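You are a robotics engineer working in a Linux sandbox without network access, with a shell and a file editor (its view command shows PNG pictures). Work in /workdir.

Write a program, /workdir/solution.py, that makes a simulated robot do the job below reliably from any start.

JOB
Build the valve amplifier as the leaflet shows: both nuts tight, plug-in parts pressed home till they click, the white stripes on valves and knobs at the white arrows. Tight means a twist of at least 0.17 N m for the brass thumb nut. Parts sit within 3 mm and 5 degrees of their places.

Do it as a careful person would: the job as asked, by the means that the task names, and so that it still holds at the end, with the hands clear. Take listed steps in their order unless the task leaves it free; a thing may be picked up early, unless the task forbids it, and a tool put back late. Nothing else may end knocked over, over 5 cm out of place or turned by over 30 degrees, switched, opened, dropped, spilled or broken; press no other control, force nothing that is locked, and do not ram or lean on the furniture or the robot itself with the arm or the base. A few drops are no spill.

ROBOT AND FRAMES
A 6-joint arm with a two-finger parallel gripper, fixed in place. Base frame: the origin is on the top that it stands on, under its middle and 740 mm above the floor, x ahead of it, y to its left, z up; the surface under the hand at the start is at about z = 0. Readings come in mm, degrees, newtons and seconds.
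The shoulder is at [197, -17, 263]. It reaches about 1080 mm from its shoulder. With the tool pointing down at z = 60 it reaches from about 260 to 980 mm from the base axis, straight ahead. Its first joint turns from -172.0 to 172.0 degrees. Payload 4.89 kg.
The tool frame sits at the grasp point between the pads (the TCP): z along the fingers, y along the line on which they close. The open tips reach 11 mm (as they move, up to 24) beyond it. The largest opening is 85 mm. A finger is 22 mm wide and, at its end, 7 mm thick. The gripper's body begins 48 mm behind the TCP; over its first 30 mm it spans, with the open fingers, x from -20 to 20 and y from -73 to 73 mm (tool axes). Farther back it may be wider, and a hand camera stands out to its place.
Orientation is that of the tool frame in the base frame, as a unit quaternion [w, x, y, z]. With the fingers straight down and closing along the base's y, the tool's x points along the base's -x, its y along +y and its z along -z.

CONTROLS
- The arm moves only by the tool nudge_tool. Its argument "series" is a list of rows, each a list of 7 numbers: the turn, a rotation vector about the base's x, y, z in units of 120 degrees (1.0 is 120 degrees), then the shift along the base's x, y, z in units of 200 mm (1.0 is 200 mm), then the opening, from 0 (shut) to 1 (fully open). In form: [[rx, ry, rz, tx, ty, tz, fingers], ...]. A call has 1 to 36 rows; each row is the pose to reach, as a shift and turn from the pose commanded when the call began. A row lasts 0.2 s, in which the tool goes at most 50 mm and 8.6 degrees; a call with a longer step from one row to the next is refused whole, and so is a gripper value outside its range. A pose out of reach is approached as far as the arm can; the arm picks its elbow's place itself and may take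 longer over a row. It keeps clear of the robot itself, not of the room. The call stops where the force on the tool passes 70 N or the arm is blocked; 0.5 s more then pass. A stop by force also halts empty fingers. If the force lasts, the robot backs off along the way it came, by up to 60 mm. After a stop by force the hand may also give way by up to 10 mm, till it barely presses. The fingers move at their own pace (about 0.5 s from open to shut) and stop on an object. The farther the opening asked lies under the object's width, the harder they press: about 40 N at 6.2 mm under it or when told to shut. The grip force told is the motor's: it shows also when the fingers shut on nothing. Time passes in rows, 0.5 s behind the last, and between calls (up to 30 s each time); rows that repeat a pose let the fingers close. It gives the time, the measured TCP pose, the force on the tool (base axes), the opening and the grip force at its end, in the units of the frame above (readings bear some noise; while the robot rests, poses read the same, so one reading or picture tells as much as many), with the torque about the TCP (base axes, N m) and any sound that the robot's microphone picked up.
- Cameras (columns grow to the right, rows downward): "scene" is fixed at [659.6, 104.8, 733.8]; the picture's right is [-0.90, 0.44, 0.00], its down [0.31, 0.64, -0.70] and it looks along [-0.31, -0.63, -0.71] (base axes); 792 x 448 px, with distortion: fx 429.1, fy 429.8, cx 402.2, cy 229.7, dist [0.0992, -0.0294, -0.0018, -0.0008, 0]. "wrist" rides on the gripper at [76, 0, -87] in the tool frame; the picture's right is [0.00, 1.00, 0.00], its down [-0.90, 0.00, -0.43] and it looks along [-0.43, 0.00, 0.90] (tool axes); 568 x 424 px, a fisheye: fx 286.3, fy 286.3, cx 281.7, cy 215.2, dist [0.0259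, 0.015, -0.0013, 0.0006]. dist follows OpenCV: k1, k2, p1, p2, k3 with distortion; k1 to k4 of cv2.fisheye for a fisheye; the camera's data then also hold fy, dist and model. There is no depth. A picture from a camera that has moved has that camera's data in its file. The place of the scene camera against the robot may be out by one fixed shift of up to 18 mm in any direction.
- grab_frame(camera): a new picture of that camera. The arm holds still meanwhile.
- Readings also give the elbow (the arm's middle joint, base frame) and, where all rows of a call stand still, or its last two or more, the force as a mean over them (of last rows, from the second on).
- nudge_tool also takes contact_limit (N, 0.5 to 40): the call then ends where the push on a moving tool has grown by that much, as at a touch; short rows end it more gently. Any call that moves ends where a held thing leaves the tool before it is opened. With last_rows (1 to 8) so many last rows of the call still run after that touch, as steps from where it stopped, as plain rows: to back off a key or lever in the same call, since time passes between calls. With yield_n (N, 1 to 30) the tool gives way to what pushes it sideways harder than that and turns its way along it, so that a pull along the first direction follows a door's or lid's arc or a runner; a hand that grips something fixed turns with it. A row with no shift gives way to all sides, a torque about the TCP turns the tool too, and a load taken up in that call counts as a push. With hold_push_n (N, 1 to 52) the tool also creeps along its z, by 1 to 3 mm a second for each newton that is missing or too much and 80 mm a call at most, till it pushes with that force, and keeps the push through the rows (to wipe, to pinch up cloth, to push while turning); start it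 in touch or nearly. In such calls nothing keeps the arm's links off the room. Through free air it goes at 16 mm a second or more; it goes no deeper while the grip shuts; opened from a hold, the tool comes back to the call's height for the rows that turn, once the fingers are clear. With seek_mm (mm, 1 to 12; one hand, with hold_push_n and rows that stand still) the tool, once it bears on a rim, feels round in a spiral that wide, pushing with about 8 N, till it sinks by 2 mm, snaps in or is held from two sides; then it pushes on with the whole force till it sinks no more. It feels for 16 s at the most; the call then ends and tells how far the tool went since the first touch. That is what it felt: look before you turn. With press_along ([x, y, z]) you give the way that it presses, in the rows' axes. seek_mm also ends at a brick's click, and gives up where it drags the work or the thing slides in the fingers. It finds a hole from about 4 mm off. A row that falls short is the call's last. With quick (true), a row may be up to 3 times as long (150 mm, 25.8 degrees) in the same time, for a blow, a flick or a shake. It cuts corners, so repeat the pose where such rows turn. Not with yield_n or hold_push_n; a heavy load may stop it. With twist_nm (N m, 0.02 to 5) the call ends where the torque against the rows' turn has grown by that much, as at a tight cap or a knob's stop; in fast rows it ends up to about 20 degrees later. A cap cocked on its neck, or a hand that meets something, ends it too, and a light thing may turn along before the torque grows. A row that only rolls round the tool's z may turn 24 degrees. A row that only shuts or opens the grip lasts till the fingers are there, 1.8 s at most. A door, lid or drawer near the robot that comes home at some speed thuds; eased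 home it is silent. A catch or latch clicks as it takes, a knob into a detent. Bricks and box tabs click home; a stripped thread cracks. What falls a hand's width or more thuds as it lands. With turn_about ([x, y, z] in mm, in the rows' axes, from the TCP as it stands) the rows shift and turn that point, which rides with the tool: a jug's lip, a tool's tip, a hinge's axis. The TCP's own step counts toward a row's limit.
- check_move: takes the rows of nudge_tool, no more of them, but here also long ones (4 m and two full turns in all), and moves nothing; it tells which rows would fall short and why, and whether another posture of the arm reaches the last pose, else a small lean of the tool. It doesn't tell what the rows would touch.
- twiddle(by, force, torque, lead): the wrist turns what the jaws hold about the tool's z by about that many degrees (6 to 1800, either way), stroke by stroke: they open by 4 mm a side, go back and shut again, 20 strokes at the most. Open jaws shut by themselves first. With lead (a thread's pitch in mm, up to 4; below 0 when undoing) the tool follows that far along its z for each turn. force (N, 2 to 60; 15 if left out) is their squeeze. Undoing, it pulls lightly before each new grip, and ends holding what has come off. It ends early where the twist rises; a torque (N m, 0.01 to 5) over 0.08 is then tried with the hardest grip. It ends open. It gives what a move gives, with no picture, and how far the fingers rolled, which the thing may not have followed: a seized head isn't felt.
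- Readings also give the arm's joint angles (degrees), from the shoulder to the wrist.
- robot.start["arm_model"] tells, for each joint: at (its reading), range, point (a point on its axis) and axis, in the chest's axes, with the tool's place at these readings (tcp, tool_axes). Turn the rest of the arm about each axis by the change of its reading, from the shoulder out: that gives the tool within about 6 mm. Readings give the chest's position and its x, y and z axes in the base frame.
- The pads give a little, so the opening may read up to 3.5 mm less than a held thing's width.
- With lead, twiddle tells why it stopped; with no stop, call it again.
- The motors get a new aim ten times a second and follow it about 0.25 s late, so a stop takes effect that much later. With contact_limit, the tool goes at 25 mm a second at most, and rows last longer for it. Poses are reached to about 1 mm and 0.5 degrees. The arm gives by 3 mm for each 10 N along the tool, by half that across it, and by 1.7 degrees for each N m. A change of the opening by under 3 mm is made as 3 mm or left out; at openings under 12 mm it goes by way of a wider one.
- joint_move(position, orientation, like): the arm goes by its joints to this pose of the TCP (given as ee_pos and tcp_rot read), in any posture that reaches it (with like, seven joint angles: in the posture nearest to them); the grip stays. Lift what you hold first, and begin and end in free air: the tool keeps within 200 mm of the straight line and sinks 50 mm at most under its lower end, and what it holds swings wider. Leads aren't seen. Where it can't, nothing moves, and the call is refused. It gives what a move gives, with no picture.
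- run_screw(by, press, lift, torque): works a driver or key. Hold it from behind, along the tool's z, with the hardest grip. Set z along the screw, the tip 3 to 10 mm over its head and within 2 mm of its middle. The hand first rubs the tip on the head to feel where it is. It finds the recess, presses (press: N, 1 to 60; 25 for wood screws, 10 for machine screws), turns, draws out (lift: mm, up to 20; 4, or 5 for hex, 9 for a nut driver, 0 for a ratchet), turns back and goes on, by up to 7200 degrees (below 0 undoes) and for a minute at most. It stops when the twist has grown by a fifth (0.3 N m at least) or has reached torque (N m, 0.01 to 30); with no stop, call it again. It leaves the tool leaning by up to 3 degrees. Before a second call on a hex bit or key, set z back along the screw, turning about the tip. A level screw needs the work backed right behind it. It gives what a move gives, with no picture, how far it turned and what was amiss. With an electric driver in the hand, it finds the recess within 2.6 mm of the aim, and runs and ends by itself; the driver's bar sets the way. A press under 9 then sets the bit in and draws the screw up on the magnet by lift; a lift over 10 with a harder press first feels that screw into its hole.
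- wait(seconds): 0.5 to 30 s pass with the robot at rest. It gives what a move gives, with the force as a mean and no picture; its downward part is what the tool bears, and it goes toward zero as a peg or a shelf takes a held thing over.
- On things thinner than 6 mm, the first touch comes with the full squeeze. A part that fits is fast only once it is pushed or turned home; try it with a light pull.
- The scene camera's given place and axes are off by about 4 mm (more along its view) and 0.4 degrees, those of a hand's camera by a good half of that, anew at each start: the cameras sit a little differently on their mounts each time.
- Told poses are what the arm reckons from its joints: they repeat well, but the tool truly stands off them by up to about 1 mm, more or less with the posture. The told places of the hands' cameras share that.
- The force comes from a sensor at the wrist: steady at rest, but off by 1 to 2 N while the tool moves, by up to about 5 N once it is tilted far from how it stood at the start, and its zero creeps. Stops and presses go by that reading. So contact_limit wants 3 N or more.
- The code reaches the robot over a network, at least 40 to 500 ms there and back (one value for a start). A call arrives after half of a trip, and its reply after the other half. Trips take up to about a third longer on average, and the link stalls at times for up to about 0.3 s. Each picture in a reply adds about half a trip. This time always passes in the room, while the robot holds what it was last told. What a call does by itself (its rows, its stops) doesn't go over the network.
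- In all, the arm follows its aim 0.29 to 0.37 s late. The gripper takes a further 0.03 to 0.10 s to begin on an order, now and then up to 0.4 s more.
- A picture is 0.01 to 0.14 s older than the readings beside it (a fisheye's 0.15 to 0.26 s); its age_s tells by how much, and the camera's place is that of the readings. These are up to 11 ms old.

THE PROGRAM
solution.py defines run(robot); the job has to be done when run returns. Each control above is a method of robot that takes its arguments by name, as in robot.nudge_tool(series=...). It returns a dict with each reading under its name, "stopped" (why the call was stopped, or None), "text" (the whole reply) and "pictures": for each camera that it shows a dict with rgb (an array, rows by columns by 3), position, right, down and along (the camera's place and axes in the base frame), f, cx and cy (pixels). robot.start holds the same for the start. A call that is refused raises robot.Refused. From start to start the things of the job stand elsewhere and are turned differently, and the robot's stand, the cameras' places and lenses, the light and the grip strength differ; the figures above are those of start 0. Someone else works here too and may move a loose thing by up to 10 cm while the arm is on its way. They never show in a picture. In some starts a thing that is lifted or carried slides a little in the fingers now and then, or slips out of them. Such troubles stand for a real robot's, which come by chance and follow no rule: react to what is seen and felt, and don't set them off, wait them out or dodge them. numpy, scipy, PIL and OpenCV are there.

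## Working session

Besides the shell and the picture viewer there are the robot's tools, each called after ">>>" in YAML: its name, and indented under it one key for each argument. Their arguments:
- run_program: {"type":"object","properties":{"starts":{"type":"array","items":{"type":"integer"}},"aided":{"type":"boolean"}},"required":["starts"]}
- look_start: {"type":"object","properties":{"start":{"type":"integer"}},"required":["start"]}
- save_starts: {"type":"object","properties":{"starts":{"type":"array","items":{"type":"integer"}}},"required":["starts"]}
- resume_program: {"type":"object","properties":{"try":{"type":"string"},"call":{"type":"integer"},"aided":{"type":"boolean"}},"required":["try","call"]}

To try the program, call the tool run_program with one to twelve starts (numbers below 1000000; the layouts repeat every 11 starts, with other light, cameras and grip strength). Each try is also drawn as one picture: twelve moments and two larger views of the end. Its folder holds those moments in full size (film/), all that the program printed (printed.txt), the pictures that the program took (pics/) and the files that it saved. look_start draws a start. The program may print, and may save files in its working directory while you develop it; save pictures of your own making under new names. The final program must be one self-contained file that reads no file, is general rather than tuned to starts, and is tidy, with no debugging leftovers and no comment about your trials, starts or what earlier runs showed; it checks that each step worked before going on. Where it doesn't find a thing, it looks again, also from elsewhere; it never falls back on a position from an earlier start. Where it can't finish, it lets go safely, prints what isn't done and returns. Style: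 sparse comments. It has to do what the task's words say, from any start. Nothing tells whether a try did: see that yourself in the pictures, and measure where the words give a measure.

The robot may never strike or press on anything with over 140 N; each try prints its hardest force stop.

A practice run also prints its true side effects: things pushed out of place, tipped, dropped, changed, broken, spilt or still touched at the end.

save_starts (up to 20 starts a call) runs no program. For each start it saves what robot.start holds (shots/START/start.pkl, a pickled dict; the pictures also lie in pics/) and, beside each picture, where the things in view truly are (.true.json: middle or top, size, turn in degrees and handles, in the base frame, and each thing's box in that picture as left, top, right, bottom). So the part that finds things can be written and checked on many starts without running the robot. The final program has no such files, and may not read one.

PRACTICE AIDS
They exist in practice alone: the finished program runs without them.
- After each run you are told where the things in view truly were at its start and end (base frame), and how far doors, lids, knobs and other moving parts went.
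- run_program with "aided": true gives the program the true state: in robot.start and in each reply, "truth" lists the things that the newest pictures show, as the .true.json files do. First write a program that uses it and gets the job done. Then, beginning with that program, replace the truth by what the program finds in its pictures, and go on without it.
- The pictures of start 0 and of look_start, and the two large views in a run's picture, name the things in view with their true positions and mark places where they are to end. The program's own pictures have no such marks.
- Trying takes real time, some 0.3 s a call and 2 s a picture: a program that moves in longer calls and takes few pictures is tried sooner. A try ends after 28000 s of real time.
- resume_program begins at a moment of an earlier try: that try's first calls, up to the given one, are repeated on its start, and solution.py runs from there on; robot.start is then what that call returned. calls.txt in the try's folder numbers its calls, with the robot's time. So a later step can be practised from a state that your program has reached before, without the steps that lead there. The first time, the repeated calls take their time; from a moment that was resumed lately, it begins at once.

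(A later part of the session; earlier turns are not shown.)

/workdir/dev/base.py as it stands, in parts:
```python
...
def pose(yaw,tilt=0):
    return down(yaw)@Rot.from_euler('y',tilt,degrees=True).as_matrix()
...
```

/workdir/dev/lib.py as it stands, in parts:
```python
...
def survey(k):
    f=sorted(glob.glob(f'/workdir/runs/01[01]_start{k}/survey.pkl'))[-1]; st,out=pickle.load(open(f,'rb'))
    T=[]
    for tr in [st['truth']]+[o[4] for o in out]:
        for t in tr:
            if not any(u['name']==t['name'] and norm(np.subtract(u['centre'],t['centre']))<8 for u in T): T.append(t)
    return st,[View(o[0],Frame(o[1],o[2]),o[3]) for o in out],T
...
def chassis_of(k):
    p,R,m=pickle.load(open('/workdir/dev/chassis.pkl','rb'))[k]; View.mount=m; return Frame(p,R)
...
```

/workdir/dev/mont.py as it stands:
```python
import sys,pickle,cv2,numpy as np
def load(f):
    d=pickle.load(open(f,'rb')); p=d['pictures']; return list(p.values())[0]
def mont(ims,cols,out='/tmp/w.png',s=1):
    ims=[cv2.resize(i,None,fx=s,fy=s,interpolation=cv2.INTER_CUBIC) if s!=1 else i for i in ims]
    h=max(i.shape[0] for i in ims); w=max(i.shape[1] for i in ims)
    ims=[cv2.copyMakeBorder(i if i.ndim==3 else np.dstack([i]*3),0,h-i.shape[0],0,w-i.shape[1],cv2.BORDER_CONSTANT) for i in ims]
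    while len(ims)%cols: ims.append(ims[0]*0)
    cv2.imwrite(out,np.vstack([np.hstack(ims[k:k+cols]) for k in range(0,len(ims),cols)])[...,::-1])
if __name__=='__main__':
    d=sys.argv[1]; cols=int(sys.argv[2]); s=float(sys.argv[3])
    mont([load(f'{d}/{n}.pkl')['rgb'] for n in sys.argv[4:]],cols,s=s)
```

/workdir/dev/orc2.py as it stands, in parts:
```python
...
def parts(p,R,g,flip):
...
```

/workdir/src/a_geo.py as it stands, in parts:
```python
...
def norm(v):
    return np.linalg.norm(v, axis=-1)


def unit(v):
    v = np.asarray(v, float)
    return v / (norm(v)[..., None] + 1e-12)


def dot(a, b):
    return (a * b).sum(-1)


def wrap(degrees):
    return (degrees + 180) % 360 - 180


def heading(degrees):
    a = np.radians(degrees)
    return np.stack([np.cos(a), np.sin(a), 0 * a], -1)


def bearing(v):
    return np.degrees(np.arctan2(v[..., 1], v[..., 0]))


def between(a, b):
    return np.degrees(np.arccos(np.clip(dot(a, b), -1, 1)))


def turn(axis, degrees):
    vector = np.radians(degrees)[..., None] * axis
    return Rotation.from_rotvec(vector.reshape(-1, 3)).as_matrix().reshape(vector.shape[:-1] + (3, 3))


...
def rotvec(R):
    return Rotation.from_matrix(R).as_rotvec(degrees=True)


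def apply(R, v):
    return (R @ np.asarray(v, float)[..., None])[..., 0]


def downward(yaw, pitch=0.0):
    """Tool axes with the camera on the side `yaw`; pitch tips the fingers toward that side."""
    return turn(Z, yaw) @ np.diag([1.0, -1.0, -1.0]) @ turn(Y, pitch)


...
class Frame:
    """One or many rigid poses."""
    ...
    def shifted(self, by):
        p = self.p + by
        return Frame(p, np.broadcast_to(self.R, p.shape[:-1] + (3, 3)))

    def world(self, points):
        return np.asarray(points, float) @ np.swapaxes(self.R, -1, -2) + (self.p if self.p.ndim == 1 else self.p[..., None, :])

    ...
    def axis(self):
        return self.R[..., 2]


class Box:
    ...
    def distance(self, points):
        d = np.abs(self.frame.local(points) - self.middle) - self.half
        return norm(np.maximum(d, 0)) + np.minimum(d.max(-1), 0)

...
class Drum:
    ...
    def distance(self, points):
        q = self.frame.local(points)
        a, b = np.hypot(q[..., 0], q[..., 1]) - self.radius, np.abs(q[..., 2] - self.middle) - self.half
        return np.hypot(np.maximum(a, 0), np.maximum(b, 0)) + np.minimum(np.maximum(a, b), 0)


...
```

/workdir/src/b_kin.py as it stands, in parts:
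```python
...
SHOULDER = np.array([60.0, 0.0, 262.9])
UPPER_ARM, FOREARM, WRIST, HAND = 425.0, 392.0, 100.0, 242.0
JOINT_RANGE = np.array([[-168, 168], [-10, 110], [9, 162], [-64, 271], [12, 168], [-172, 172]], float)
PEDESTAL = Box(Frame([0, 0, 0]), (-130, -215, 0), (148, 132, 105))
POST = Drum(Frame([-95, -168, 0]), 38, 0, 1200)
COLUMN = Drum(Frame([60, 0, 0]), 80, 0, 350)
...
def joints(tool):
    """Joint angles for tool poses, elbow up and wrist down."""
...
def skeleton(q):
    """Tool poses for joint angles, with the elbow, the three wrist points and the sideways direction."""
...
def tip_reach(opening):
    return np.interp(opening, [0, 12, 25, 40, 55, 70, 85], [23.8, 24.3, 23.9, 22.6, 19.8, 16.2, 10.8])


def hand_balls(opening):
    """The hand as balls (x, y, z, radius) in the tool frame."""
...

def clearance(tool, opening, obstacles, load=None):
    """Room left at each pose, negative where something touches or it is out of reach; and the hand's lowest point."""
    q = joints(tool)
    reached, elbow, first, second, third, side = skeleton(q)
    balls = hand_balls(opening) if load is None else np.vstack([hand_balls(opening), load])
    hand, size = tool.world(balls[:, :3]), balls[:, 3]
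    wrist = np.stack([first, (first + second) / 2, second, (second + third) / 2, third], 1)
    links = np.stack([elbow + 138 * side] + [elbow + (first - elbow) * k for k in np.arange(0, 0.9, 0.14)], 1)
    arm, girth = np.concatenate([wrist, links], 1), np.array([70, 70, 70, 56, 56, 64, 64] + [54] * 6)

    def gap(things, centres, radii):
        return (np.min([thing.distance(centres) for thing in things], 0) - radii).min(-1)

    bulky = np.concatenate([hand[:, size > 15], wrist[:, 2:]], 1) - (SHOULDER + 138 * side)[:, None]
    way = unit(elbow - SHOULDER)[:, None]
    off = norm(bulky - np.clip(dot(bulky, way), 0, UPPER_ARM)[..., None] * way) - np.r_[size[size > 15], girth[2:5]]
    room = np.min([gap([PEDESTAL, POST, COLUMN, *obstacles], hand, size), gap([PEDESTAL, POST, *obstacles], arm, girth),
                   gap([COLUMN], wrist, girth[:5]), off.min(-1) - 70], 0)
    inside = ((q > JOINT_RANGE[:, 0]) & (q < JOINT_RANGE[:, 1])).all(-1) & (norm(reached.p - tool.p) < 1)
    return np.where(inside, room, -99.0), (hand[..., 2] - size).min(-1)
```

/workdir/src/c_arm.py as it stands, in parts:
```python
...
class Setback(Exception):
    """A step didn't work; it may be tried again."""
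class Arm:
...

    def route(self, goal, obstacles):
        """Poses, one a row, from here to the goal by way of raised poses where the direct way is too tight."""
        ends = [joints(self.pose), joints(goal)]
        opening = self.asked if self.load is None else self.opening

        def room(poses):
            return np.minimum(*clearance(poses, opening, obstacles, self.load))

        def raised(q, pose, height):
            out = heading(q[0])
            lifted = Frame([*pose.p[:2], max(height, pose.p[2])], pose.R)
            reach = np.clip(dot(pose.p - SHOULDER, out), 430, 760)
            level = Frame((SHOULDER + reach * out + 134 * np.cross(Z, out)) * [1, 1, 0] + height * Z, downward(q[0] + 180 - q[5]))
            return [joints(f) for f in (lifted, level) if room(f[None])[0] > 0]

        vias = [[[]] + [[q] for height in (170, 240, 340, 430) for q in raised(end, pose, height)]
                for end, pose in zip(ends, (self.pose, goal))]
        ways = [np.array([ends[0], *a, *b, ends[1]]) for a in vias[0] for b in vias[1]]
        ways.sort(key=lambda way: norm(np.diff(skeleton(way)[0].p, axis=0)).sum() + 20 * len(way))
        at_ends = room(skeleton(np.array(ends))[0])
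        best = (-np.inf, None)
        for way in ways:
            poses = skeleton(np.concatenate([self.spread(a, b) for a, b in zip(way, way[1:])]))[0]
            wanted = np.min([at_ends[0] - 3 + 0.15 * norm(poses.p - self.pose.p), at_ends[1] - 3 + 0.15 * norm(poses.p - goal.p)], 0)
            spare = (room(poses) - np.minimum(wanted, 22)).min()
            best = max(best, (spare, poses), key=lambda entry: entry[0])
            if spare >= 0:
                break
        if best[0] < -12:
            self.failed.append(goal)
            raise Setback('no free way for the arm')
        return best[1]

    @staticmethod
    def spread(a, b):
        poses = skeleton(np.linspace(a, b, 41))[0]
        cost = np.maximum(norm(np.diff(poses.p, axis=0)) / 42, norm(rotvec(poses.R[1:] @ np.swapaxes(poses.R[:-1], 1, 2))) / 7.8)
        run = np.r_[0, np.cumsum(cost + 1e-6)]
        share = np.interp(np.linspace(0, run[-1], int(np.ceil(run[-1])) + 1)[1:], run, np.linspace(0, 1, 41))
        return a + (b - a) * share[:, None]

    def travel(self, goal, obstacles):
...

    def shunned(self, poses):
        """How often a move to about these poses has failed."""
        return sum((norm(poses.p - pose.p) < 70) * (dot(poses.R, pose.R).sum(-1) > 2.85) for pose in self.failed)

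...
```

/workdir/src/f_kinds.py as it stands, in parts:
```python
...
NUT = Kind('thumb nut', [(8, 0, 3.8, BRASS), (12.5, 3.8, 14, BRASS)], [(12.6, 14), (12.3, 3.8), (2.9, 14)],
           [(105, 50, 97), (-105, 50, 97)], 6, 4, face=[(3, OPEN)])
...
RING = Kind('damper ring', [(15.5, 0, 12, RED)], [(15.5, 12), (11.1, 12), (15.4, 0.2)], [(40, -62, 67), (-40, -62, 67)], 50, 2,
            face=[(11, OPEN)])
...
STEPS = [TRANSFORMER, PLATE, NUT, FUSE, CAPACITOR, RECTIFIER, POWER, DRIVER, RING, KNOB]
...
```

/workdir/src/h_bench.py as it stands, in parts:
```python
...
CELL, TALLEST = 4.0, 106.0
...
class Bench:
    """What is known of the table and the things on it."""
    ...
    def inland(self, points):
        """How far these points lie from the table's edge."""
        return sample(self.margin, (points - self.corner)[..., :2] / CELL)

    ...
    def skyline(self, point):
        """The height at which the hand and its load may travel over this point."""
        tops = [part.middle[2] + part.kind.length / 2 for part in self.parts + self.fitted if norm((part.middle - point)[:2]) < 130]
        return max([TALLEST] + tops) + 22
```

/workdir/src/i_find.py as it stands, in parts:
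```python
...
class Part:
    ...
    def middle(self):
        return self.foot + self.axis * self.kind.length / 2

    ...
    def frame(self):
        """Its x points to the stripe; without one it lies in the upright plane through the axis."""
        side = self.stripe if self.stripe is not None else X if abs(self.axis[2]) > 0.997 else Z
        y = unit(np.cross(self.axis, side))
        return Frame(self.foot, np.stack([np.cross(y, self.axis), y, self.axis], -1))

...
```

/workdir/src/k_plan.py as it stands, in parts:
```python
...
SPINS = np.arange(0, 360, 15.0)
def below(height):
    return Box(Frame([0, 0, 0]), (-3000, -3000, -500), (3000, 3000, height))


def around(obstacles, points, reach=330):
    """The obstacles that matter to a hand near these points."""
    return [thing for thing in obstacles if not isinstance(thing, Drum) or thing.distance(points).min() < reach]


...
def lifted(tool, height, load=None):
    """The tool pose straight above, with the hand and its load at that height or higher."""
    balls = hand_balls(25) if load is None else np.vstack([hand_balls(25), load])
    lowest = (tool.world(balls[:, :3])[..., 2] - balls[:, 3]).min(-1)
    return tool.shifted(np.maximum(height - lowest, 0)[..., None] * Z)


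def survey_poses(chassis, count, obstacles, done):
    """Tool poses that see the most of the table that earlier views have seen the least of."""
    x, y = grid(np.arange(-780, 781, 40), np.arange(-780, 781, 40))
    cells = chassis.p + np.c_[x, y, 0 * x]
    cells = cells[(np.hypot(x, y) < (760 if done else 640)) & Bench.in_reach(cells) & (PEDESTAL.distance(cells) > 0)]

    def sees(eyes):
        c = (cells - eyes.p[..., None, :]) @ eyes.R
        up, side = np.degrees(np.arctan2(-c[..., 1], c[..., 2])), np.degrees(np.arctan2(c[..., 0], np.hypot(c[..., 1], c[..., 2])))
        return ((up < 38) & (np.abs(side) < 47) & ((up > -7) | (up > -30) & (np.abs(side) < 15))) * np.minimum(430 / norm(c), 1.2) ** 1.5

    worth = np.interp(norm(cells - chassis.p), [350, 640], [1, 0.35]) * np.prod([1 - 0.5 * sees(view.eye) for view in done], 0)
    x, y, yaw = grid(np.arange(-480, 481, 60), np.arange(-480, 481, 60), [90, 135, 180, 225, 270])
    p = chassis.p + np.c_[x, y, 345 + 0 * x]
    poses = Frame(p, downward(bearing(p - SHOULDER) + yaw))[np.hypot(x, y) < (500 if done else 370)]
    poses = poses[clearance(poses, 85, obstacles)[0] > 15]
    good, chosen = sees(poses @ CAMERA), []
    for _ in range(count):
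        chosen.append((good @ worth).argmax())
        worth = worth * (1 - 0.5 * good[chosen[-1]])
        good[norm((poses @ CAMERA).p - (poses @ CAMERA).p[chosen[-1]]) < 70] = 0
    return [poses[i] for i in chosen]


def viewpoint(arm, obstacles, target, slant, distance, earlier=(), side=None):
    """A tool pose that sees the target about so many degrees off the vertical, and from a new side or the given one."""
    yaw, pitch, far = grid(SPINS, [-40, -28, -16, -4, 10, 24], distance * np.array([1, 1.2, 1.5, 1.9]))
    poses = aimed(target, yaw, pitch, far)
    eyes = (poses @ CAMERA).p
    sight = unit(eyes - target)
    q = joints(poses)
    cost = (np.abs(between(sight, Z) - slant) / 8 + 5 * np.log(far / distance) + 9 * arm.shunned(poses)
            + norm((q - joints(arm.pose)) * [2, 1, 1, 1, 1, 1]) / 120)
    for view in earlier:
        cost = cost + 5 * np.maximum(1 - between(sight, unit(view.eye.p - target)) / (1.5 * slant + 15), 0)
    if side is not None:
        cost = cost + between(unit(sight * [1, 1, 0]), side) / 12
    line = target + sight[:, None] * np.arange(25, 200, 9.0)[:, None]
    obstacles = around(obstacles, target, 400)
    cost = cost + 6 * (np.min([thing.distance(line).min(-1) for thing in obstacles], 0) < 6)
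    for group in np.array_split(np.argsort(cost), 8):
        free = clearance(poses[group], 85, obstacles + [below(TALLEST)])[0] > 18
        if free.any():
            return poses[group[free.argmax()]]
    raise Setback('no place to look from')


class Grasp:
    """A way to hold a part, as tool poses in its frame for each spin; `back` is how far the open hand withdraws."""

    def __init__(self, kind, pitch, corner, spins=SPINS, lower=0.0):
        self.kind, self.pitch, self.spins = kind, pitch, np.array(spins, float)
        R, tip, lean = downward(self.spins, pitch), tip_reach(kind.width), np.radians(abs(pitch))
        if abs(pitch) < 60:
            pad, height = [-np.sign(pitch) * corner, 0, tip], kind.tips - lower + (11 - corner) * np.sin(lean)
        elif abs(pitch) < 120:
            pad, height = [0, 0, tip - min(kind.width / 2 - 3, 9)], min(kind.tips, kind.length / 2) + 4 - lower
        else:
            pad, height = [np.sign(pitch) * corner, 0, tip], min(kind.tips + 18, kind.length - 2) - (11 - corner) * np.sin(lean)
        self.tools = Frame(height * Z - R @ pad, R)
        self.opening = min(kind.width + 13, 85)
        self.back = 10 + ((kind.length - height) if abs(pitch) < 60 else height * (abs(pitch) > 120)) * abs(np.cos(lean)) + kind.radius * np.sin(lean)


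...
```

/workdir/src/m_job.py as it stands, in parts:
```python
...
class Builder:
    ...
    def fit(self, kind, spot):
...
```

View /tmp/w.png

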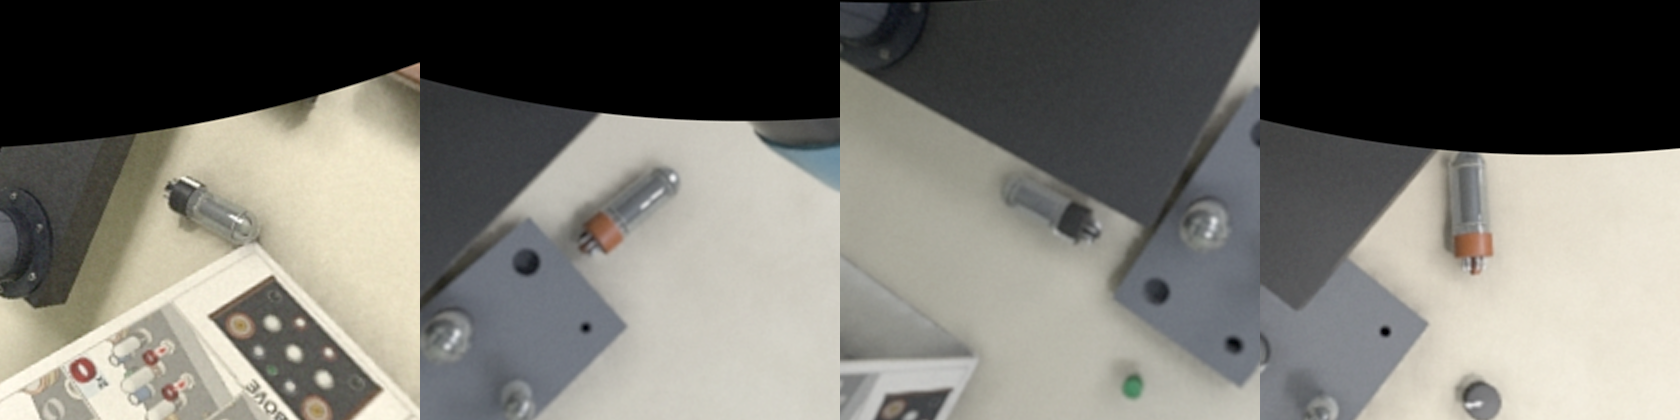

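```bash
cd /workdir; python3 - <<'E'
def sub(f,a,b,cnt=1):
    s=open(f).read(); assert a in s,(f,a); open(f,'w').write(s.replace(a,b,cnt))
s=open('src/b_kin.py').read()
i=s.index('def clearance')
s=s[:i]+'''def clearance(tool, opening, obstacles, load=None):
    """For each pose: the room left by the obstacles, the room left by the robot itself, and the hand's lowest point."""
    q = joints(tool)
    reached, elbow, first, second, third, side = skeleton(q)
    balls = hand_balls(opening) if load is None else np.vstack([hand_balls(opening), load])
    hand, size = tool.world(balls[:, :3]), balls[:, 3]
    wrist = np.stack([first, (first + second) / 2, second, (second + third) / 2, third], 1)
    links = np.stack([elbow + 138 * side] + [elbow + (first - elbow) * k for k in np.arange(0, 0.9, 0.14)], 1)
    arm, girth = np.concatenate([wrist, links], 1), np.array([70, 70, 70, 56, 56, 64, 64] + [54] * 6)

    def gap(things, centres, radii):
        return (np.min([thing.distance(centres) for thing in things], 0) - radii).min(-1)

    bulky = np.concatenate([hand[:, size > 15], wrist[:, 2:]], 1) - (SHOULDER + 138 * side)[:, None]
    way = unit(elbow - SHOULDER)[:, None]
    off = norm(bulky - np.clip(dot(bulky, way), 0, UPPER_ARM)[..., None] * way) - np.r_[size[size > 15], girth[2:5]]
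    room = gap([PEDESTAL, *obstacles], np.concatenate([hand, arm], 1), np.r_[size, girth])
    ease = np.min([gap([POST, COLUMN], hand, size), gap([POST], arm, girth), gap([COLUMN], wrist, girth[:5]), off.min(-1) - 70], 0)
    inside = ((q > JOINT_RANGE[:, 0]) & (q < JOINT_RANGE[:, 1])).all(-1) & (norm(reached.p - tool.p) < 1)
    return np.array([room, np.where(inside, ease, -99.0), (hand[..., 2] - size).min(-1)])


'''
open('src/b_kin.py','w').write(s)
f='src/c_arm.py'
s=open(f).read()
i=s.index('    def route'); j=s.index('    @staticmethod')
s=s[:i]+'''    def route(self, goal, obstacles):
        """Poses, one a row, from here to the goal by way of raised poses where the direct way is too tight."""
        ends = [joints(self.pose), joints(goal)]
        opening = self.asked if self.load is None else self.opening

        def room(poses):
            return clearance(poses, opening, obstacles, self.load)

        def raised(q, pose, height):
            out = heading(q[0])
            straight = Frame([*pose.p[:2], max(height, pose.p[2])], pose.R)
            reach = np.clip(dot(pose.p - SHOULDER, out), 430, 760)
            level = Frame((SHOULDER + reach * out + 134 * np.cross(Z, out)) * [1, 1, 0] + height * Z, downward(q[0] + 180 - q[5]))
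            return [joints(f) for f in (straight, level) if room(f[None]).min() > 0]

        vias = [[[]] + [[q] for height in (240, 330, 430) for q in raised(end, pose, height)] for end, pose in zip(ends, (self.pose, goal))]
        ways = [np.array([ends[0], *a, *b, ends[1]]) for a in vias[0] for b in vias[1]]
        ways.sort(key=lambda way: norm(np.diff(skeleton(way)[0].p, axis=0)).sum() + 20 * len(way))
        at_ends = room(skeleton(np.array(ends))[0])
        best = (-np.inf, None)
        for way in ways:
            poses = skeleton(np.concatenate([self.spread(a, b) for a, b in zip(way, way[1:])]))[0]
            wanted = np.minimum(*[at_ends[:, i, None] - 4 + 0.15 * norm(poses.p - end.p) for i, end in enumerate((self.pose, goal))])
            spare = (room(poses) - np.minimum(wanted, [[18], [5], [18]])).min()
            best = max(best, (spare, poses), key=lambda entry: entry[0])
            if spare >= 0:
                break
        if best[0] < -12:
            self.failed.append(goal)
            raise Setback('no free way for the arm')
        return best[1]

'''+s[j:]
s=s.replace('''    def shunned(''','''    def reaches(self, poses, obstacles):
        """Asks whether the arm could travel to the first of these poses and go on through the others."""
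        try:
            way = self.route(poses[0], obstacles)
        except Setback:
            return False
        poses = [way[i] for i in range(0, len(way.p), 1 + len(way.p) // 24)] + poses
        rows = [[*rotvec(pose.R @ self.pose.R.T) / 120, *(pose.p - self.pose.p) / 200, self.asked / 85] for pose in poses]
        return 'would fall short' not in self.robot.check_move(series=rows)['text']

    def shunned(''')
s=s.replace("return sum((norm(poses.p - pose.p) < 70) * (dot(poses.R, pose.R).sum(-1) > 2.85) for pose in self.failed)",
 "return sum(((norm(poses.p - pose.p) < 40) * (dot(poses.R, pose.R).sum(-1) > 2.94) for pose in self.failed), np.zeros(len(poses.p)))")
open(f,'w').write(s)
f='src/k_plan.py'
sub(f,"poses = poses[clearance(poses, 85, obstacles)[0] > 15]","poses = poses[clearance(poses, 85, obstacles).min(0) > 15]")
sub(f,"""        free = clearance(poses[group], 85, obstacles + [below(TALLEST)])[0] > 18
""","""        room, ease, _ = clearance(poses[group], 85, obstacles + [below(TALLEST)])
        free = (room > 18) & (ease > 8)
""")
s=open(f).read()
i=s.index('class Grasp')
s=s[:i]+'''class Grasps:
    """Ways to hold a part, as tool poses in its frame.

    The part's axis crosses the pads `corner` mm off their middle and `depth` mm from their tips, `height` above its foot.
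    `back` is how far the open hand withdraws.
    """

    def __init__(self, kind, rows, gap=13):
        self.kind, self.rows, self.gap, self.opening = kind, np.array(rows, float), gap, kind.width + gap
        self.spin, self.pitch, corner, depth, height, self.cost = self.rows.T
        R, lean = downward(self.spin, self.pitch), np.radians(self.pitch)
        pad = np.stack([-np.sign(np.sin(2 * lean)) * corner, 0 * depth, tip_reach(kind.width) - depth], -1)
        self.tools = Frame(np.multiply.outer(height, Z) - apply(R, pad), R)
        self.back = (10 + depth + np.maximum((kind.length - height) * np.cos(lean), -height * np.cos(lean))
                     + kind.radius * np.abs(np.sin(lean)))

    def __getitem__(self, i):
        return Grasps(self.kind, self.rows[i], self.gap)


def holds(kind, pitch):
    """Corner, depth, height and cost of the grips at that angle to the part's axis."""
    lean, (_, low, high, _) = abs(np.sin(np.radians(pitch))), kind.drums[-1]
    if 60 < abs(pitch) < 120:
        return [(0, depth, low + share * (high - low), 6 / depth + abs(share - 0.4))
                for depth in (9, 5, 3) for share in (0.3, 0.55, 0.8)]
    corners = [(min(abs(pitch) / 5, 6), 0)] + [(1, 1)] * (lean > 0.5)
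    drops = [0] + [12] * (kind.domed and lean > 0.5)
    if abs(pitch) <= 60:
        return [(corner, 0, kind.tips - drop + (11 - corner) * lean, cost + drop / 20) for corner, cost in corners for drop in drops]
    return [(corner, 0, high - 2 - drop - (11 - corner) * lean, cost) for corner, cost in corners for drop in drops]


def effort(arm, tools, grasps, obstacles, skyline):
    """The cost of working at these tool poses: tight room and joints near their ends; infinite where the hand doesn't fit."""
    room, ease, lowest = clearance(tools, grasps.opening, obstacles)
    cost = np.where((room > 0.3) & (ease > -22) & (lowest > 1.0), 0.0, np.inf)
    i = np.nonzero(cost == 0)[0]
    if len(i):
        near = tools.shifted(-np.reshape(grasps.back, (-1, 1)) * tools.axis)[i]
        tools = tools[i]
        path = [tools.shifted(9 * Z), tools.shifted(35 * Z), lifted(tools, skyline + 20), near, near.shifted(40 * Z), lifted(near, skyline)]
        room, ease_above, _ = np.min([clearance(poses, grasps.opening, obstacles) for poses in path], 0)
        ease, roll = np.minimum(ease[i], ease_above), np.abs(joints(tools)[:, 5])
        cost[i] = np.where((room > 1) & (ease > -22), np.maximum(11 - room, 0) ** 2 / 9 + np.maximum(4 - ease, 0) / 4 + 6 * arm.shunned(tools)
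                           + roll / (40 if grasps.kind is NUT else 300) + np.maximum(roll - 155, 0) / 8, np.inf)
    return cost


def plan_direct(arm, bench, part, seat):
    """The cheapest way straight to the seat: cost, grasp, and the part's frame on the seat."""
    kind, best = part.kind, (np.inf, None, None)
    here = around(bench.obstacles(part), part.middle)
    there = [thing for thing in around(bench.obstacles(part), seat.p)
             if not isinstance(thing, Drum) or norm((thing.frame.p - seat.p)[:2]) > 4]
    for pitch in (0,) if kind in (NUT, RING) else (0, 10, -10, 20, -20, 32, -32, 45, -45):
        for gap in (13, 7):
            extra = 0.2 * abs(pitch) + (13 - gap) / 3
            if extra >= best[0]:
                continue
            grasps = Grasps(kind, [(spin, pitch, *holds(kind, pitch)[0]) for spin in SPINS], gap)
            take = effort(arm, part.frame @ grasps.tools, grasps, here, bench.skyline(part.middle))
            put = effort(arm, seat @ grasps.tools, grasps, there, bench.skyline(seat.p))
            if kind.stripe:
                take = put = (take + put + 1.5 * (np.abs(wrap(SPINS)) > 45) * kind.domed) / 2
            if take.min() + put.min() + extra < best[0]:
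                spun = Frame([0, 0, 0], turn(Z, SPINS[put.argmin()] - SPINS[take.argmin()]))
                best = (take.min() + put.min() + extra, grasps[take.argmin()], seat @ spun)
    return best


def free_spots(bench, part, count=3):
    """Open places on the table, in easy reach."""
    cells = bench.cells[::5, ::5].reshape(-1, 3)
    cells = cells[(bench.inland(cells) > 60) & (np.abs(norm((cells - SHOULDER)[:, :2]) - 630) < 200)]
    room = np.min([thing.distance(cells + 12 * Z) for thing in bench.obstacles(part)], 0)
    cost = (np.maximum(120 - room, 0) + np.maximum(150 - bench.inland(cells), 0) * 0.7 + norm(cells - bench.chassis.p) / 25
            + np.abs(norm((cells - SHOULDER)[:, :2]) - 620) / 15 + 999 * (room < 55))
    spots = []
    for cell in cells[np.argsort(cost)]:
        if len(spots) < count and all(norm(cell - spot) > 90 for spot in spots):
            spots.append(cell)
    return spots


def plan_staging(arm, bench, part):
    """The cheapest way to stand a part at an open place, or failing that to lay it there."""
    kind, best, obstacles = part.kind, (np.inf, None, None), bench.obstacles(part)
    rolls = np.array([0, 10, -10, 20, -20, 30, -30])
    spins = SPINS if abs(part.axis[2]) > 0.997 else np.r_[rolls, rolls + 180] + bearing(part.frame.R.T @ Z)
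    options = []
    for pitches, extra in (([0, 12, 22, 32, 42, 52], 0), ([64, 76, 90, 104, 116, 132, 145] * (not part.upright), 9)):
        for gap in (13, 7):
            if pitches and all(option[0] > extra + (13 - gap) / 3 + 1 for option in options):
                grasps = Grasps(kind, [(spin, pitch, *hold) for pitch in {*pitches, *np.negative(pitches)}
                                       for hold in holds(kind, pitch) for spin in spins], gap)
                tools = part.frame @ grasps.tools
                grasps, tools = [batch[between(tools.axis, -Z) < 62] for batch in (grasps, tools)]
                take = (effort(arm, tools, grasps, around(obstacles, part.middle), bench.skyline(part.middle)) + grasps.cost + extra
                        + (13 - gap) / 3 + np.minimum(np.abs(grasps.pitch), 60) / 30 + np.maximum(between(tools.axis, -Z) - 40, 0) / 8)
                options += [(take[i], grasps[i]) for i in np.argsort(take)[:4] if np.isfinite(take[i])]
    spots = free_spots(bench, part)
    for take, grasp in sorted(options, key=lambda option: option[0]):
        lying = abs(grasp.pitch) > 60
        R = turn(Z, SPINS) @ turn(Y, 90.0 * np.sign(grasp.pitch) * lying) @ turn(Z, -grasp.spin)
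        for rank, spot in enumerate(spots):
            if take + rank < best[0]:
                places = Frame(spot + lying * (kind.radius * Z - kind.length / 2 * R[..., 2]), R)
                put = effort(arm, places @ grasp.tools, grasp, around(obstacles, spot), bench.skyline(spot))
                if take + put.min() + rank < best[0]:
                    best = (take + put.min() + rank, grasp, places[put.argmin()])
    return best


'''
open(f,'w').write(s)
E
cat > /tmp/p.py <<'E'
exec(open('/workdir/dev/lib.py').read())
class R: pass
for k in map(int,sys.argv[1:]):
    st,V,T=survey(k); F=chassis_of(k); B=Bench(F,V); r=R(); r.start=st; arm=Arm(r)
    B.parts=[Part([q for q in STEPS if q.name==n][0],f,a) for n,f,a in pickle.load(open(f'/tmp/parts{k}.pkl','rb'))]
    print('L',k); rng=np.random.default_rng(k)
    for kind in STEPS:
        for spot in kind.seats:
            P=[p for p in B.parts if p.kind is kind]
            if not P: continue
            p=P[0]; t0=time.time()
            if kind.stripe and p.upright: p.stripe=heading(rng.uniform(0,360))
            vp=viewpoint(arm,B.obstacles(p),p.middle,46 if kind.domed else 27,190); t1=time.time()
            seat=B.chassis@Frame(spot,turn(Z,-90.0)); a=plan_direct(arm,B,p,seat) if p.upright else (np.inf,None); s=f'{kind.name[:6]} {p.middle.round()} d={a[0]:.1f}'+(f' p{a[1].pitch}' if a[1] else '')
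            if a[0]>7:
                b=plan_staging(arm,B,p); s+=f' STAGE {b[0]:.1f}'+(f' {b[1].rows} g{b[1].gap} tilt{between((p.frame@b[1].tools).axis,-Z):.0f} {clearance((p.frame@b[1].tools)[None],b[1].opening,B.obstacles(p)).ravel().round()}' if b[1] else '')
            if a[0]>7: print('  ',s,f'{time.time()-t1:.1f}s')
            B.parts.remove(p); B.fitted.append(Part(kind,seat.p))
E
(OMP_NUM_THREADS=1 python3 /tmp/p.py 0 1 2 3 4 5 > /tmp/o1 2>&1 & OMP_NUM_THREADS=1 python3 /tmp/p.py 6 7 8 9 10 > /tmp/o2 2>&1; wait); cat /tmp/o1 /tmp/o2
```

```text
L 0
Traceback (most recent call last):
  File "/tmp/p.py", line 14, in <module>
    seat=B.chassis@Frame(spot,turn(Z,-90.0)); a=plan_direct(arm,B,p,seat) if p.upright else (np.inf,None); s=f'{kind.name[:6]} {p.middle.round()} d={a[0]:.1f}'+(f' p{a[1].pitch}' if a[1] else '')
                                                ~~~~~~~~~~~^^^^^^^^^^^^^^
  File "/workdir/src/k_plan.py", line 138, in plan_direct
    grasps = Grasps(kind, [(spin, pitch, *holds(kind, pitch)[0]) for spin in SPINS], gap)
                                          ~~~~~^^^^^^^^^^^^^
  File "/workdir/src/k_plan.py", line 104, in holds
    corners = [(min(abs(pitch) / 5, 6), 0)] + [(1, 1)] * (lean > 0.5)
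                                              ~~~~~~~~~^~~~~~~~~~~~~~
TypeError: can't multiply sequence by non-int of type 'numpy.bool'
L 6
Traceback (most recent call last):
  File "/tmp/p.py", line 14, in <module>
    seat=B.chassis@Frame(spot,turn(Z,-90.0)); a=plan_direct(arm,B,p,seat) if p.upright else (np.inf,None); s=f'{kind.name[:6]} {p.middle.round()} d={a[0]:.1f}'+(f' p{a[1].pitch}' if a[1] else '')
                                                ~~~~~~~~~~~^^^^^^^^^^^^^^
  File "/workdir/src/k_plan.py", line 138, in plan_direct
    grasps = Grasps(kind, [(spin, pitch, *holds(kind, pitch)[0]) for spin in SPINS], gap)
                                          ~~~~~^^^^^^^^^^^^^
  File "/workdir/src/k_plan.py", line 104, in holds
    corners = [(min(abs(pitch) / 5, 6), 0)] + [(1, 1)] * (lean > 0.5)
                                              ~~~~~~~~~^~~~~~~~~~~~~~
TypeError: can't multiply sequence by non-int of type 'numpy.bool'
```

```bash
cd /workdir; sed -i 's/\[(1, 1)\] \* (lean > 0.5)/[(1, 1)] * (30 < abs(pitch) < 150)/; s/\[12\] \* (kind.domed and lean > 0.5)/[12] * (kind.domed and abs(pitch) > 30)/' src/k_plan.py
(OMP_NUM_THREADS=1 python3 /tmp/p.py 0 1 2 3 4 5 > /tmp/o1 2>&1 & OMP_NUM_THREADS=1 python3 /tmp/p.py 6 7 8 9 10 > /tmp/o2 2>&1; wait); cat /tmp/o1 /tmp/o2; python3 -c "
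import pickle;s=pickle.load(open('shots/0/start.pkl','rb'));print([j['range'] for j in s['arm_model']['joints']] if isinstance(s['arm_model'],dict) and 'joints' in s['arm_model'] else s['arm_model'])"
```

```text
L 0
Traceback (most recent call last):
  File "/tmp/p.py", line 16, in <module>
    b=plan_staging(arm,B,p); s+=f' STAGE {b[0]:.1f}'+(f' {b[1].rows} g{b[1].gap} tilt{between((p.frame@b[1].tools).axis,-Z):.0f} {clearance((p.frame@b[1].tools)[None],b[1].opening,B.obstacles(p)).ravel().round()}' if b[1] else '')
  File "/workdir/src/k_plan.py", line 173, in plan_staging
    for hold in holds(kind, pitch) for spin in spins], gap)
                ~~~~~^^^^^^^^^^^^^
  File "/workdir/src/k_plan.py", line 104, in holds
    corners = [(min(abs(pitch) / 5, 6), 0)] + [(1, 1)] * (30 < abs(pitch) < 150)
                                              ~~~~~~~~~^~~~~~~~~~~~~~~~~~~~~~~~~
TypeError: can't multiply sequence by non-int of type 'numpy.bool'
L 6
Traceback (most recent call last):
  File "/tmp/p.py", line 16, in <module>
    b=plan_staging(arm,B,p); s+=f' STAGE {b[0]:.1f}'+(f' {b[1].rows} g{b[1].gap} tilt{between((p.frame@b[1].tools).axis,-Z):.0f} {clearance((p.frame@b[1].tools)[None],b[1].opening,B.obstacles(p)).ravel().round()}' if b[1] else '')
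  File "/workdir/src/k_plan.py", line 173, in plan_staging
    for hold in holds(kind, pitch) for spin in spins], gap)
                ~~~~~^^^^^^^^^^^^^
  File "/workdir/src/k_plan.py", line 104, in holds
    corners = [(min(abs(pitch) / 5, 6), 0)] + [(1, 1)] * (30 < abs(pitch) < 150)
                                              ~~~~~~~~~^~~~~~~~~~~~~~~~~~~~~~~~~
TypeError: can't multiply sequence by non-int of type 'numpy.bool'
{'at': [-96.89, 7.69, 0.0, 98.25, 105.97, 90.02, -96.75], 'range': [[-170.0, 170.0], [-95.0, 112.0], [0.0, 0.0], [2.0, 164.0], [-66.0, 273.0], [-170.0, 170.0], [-175.0, 175.0]], 'point': [[60.0, 0.0, 0.0], [197.0, -16.6, 0.0], [197.0, -16.6, 0.0], [60.1, -57.3, 421.2], [14.9, -431.5, 313.6], [141.0, -446.7, 313.6], [129.0, -546.1, 213.6]], 'axis': [[0.0, 0.0, 1.0], [0.9928, -0.1199, 0.0], [0.0, 0.0, 0.0], [0.9928, -0.1199, 0.0], [-0.9928, 0.1199, 0.0], [0.1199, 0.9928, -0.0005], [-0.0004, -0.0005, -1.0]], 'slides': [False, False, False, False, False, False, False], 'tcp': [128.9, -546.1, 71.6], 'tool_axes': [[-1.0, 0.0024, 0.0004], [0.0024, 1.0, -0.0005], [-0.0004, -0.0005, -1.0]]}
```

```bash
cd /workdir; sed -i 's/for pitch in {\*pitches, \*np.negative(pitches)}/for pitch in {*pitches, *[-p for p in pitches]}/' src/k_plan.py
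(OMP_NUM_THREADS=1 python3 /tmp/p.py 0 1 2 3 4 5 > /tmp/o1 2>&1 & OMP_NUM_THREADS=1 python3 /tmp/p.py 6 7 8 9 10 > /tmp/o2 2>&1; wait); cat /tmp/o1 /tmp/o2
```

```text
L 0
   rectif [ 187. -194.   58.] d=8.3 p32.0 STAGE 1.2 [270.    32.     6.     0.    64.65   0.  ] g13 tilt32 [11. 98. 69.] 1.0s
L 1
L 2
   rectif [103. 295.  15.] d=inf STAGE 2.1 [  0.   -52.     6.     0.    65.94   0.  ] g13 tilt40 [44. 45.  5.] 0.1s
   driver [335. 394.  10.] d=inf STAGE 3.2 [  0.   -52.     1.     0.    34.88   1.  ] g13 tilt39 [ 11. 248.   4.] 0.1s
L 3
   rectif [267. -37.  16.] d=inf STAGE 11.3 [180.   132.     6.     0.    72.28   0.  ] g13 tilt42 [ 53. 104.   5.] 0.3s
   power  [   4. -275.   19.] d=inf STAGE 4.5 [-30.   -52.     1.     0.    49.88   1.6 ] g13 tilt42 [ 7. 21.  2.] 0.1s
   power  [135. -46.  46.] d=inf STAGE inf 1.0s
   damper [ 302. -216.    6.] d=inf STAGE 0.4 [120.    12.     2.4    0.     3.79   0.  ] g13 tilt12 [36. 90.  4.] 0.7s
L 4
   rectif [198. -79.  15.] d=inf STAGE 12.9 [180.   145.     6.     0.    73.13   0.  ] g13 tilt55 [14. 50.  2.] 0.3s
L 5
   thumb  [ 304. -965.    7.] d=inf STAGE 0.9 [ 90.   -22.     4.4    0.     6.47   0.  ] g13 tilt22 [ 66. 223.   5.] 0.2s
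   rectif [284. -78.  16.] d=inf STAGE 11.6 [180.   132.     6.     0.    72.28   0.  ] g13 tilt44 [ 57. 102.   6.] 0.3s
   damper [ 129. -292.    6.] d=inf STAGE 0.5 [105.    12.     2.4    0.     3.79   0.  ] g13 tilt12 [24. 32.  4.] 0.4s
L 6
   rectif [ 330. -187.   16.] d=inf STAGE 1.8 [-10.   -52.     6.     0.    65.94   0.  ] g13 tilt38 [ 19. 193.   2.] 0.1s
   driver [ 280. -324.   10.] d=inf STAGE 3.0 [  0.   -52.     1.     0.    34.88   1.  ] g13 tilt38 [ 18. 191.   3.] 0.1s
   damper [ 320. -118.    6.] d=inf STAGE 0.8 [135.    22.     4.4    0.     4.47   0.  ] g13 tilt22 [53. 96.  4.] 0.4s
   damper [ 201. -130.    6.] d=inf STAGE 1.7 [120.    42.     6.     0.     5.35   0.  ] g13 tilt42 [13. 94.  3.] 0.3s
L 7
   thumb  [378.  41.   7.] d=inf STAGE 0.5 [165.    12.     2.4    0.     5.79   0.  ] g13 tilt12 [55. 85.  5.] 0.6s
   rectif [693. 609.  15.] d=inf STAGE 3.2 [ 10.   -52.     1.     0.    69.88   1.  ] g13 tilt42 [ 32. 252.   2.] 0.1s
   damper [977. 218.   6.] d=inf STAGE 0.4 [180.   -12.     2.4    0.     3.79   0.  ] g13 tilt12 [ 80. 252.   4.] 0.3s
L 8
   clamp  [ 155. -535.    6.] d=8.0 p0.0 STAGE 8.0 [0.  0.  0.  0.  3.4 0. ] g13 tilt0 [ 3. 53.  4.] 0.8s
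   rectif [219. -46.  16.] d=inf STAGE 16.8 [190.   145.     1.     0.    82.26   1.  ] g13 tilt56 [ 1. 39.  2.] 0.3s
   power  [  70. -258.   14.] d=inf STAGE 14.2 [ -20.  -104.     0.     3.    45.8    2.1] g13 tilt23 [ 8. 22.  1.] 0.3s
L 9
   thumb  [ 506. -806.    7.] d=inf STAGE 0.6 [105.   -12.     2.4    0.     5.79   0.  ] g13 tilt12 [ 21. 252.   5.] 0.3s
   rectif [ 236. -106.   16.] d=inf STAGE 1.8 [-10.   -52.     6.     0.    65.94   0.  ] g13 tilt40 [38. 91.  2.] 0.1s
   driver [ 392. -251.   11.] d=inf STAGE 3.4 [  0.   -52.     1.     0.    34.88   1.  ] g13 tilt41 [ 32. 232.   3.] 0.1s
L 10
   thumb  [ 427. -901.    7.] d=inf STAGE 0.8 [105.   -22.     4.4    0.     6.47   0.  ] g13 tilt22 [ 77. 243.   5.] 0.2s
   power  [ 217. -396.   38.] d=inf STAGE 1.8 [ 10.   -32.     6.     0.    44.65   0.6 ] g13 tilt11 [11. 51. 33.] 0.3s
```

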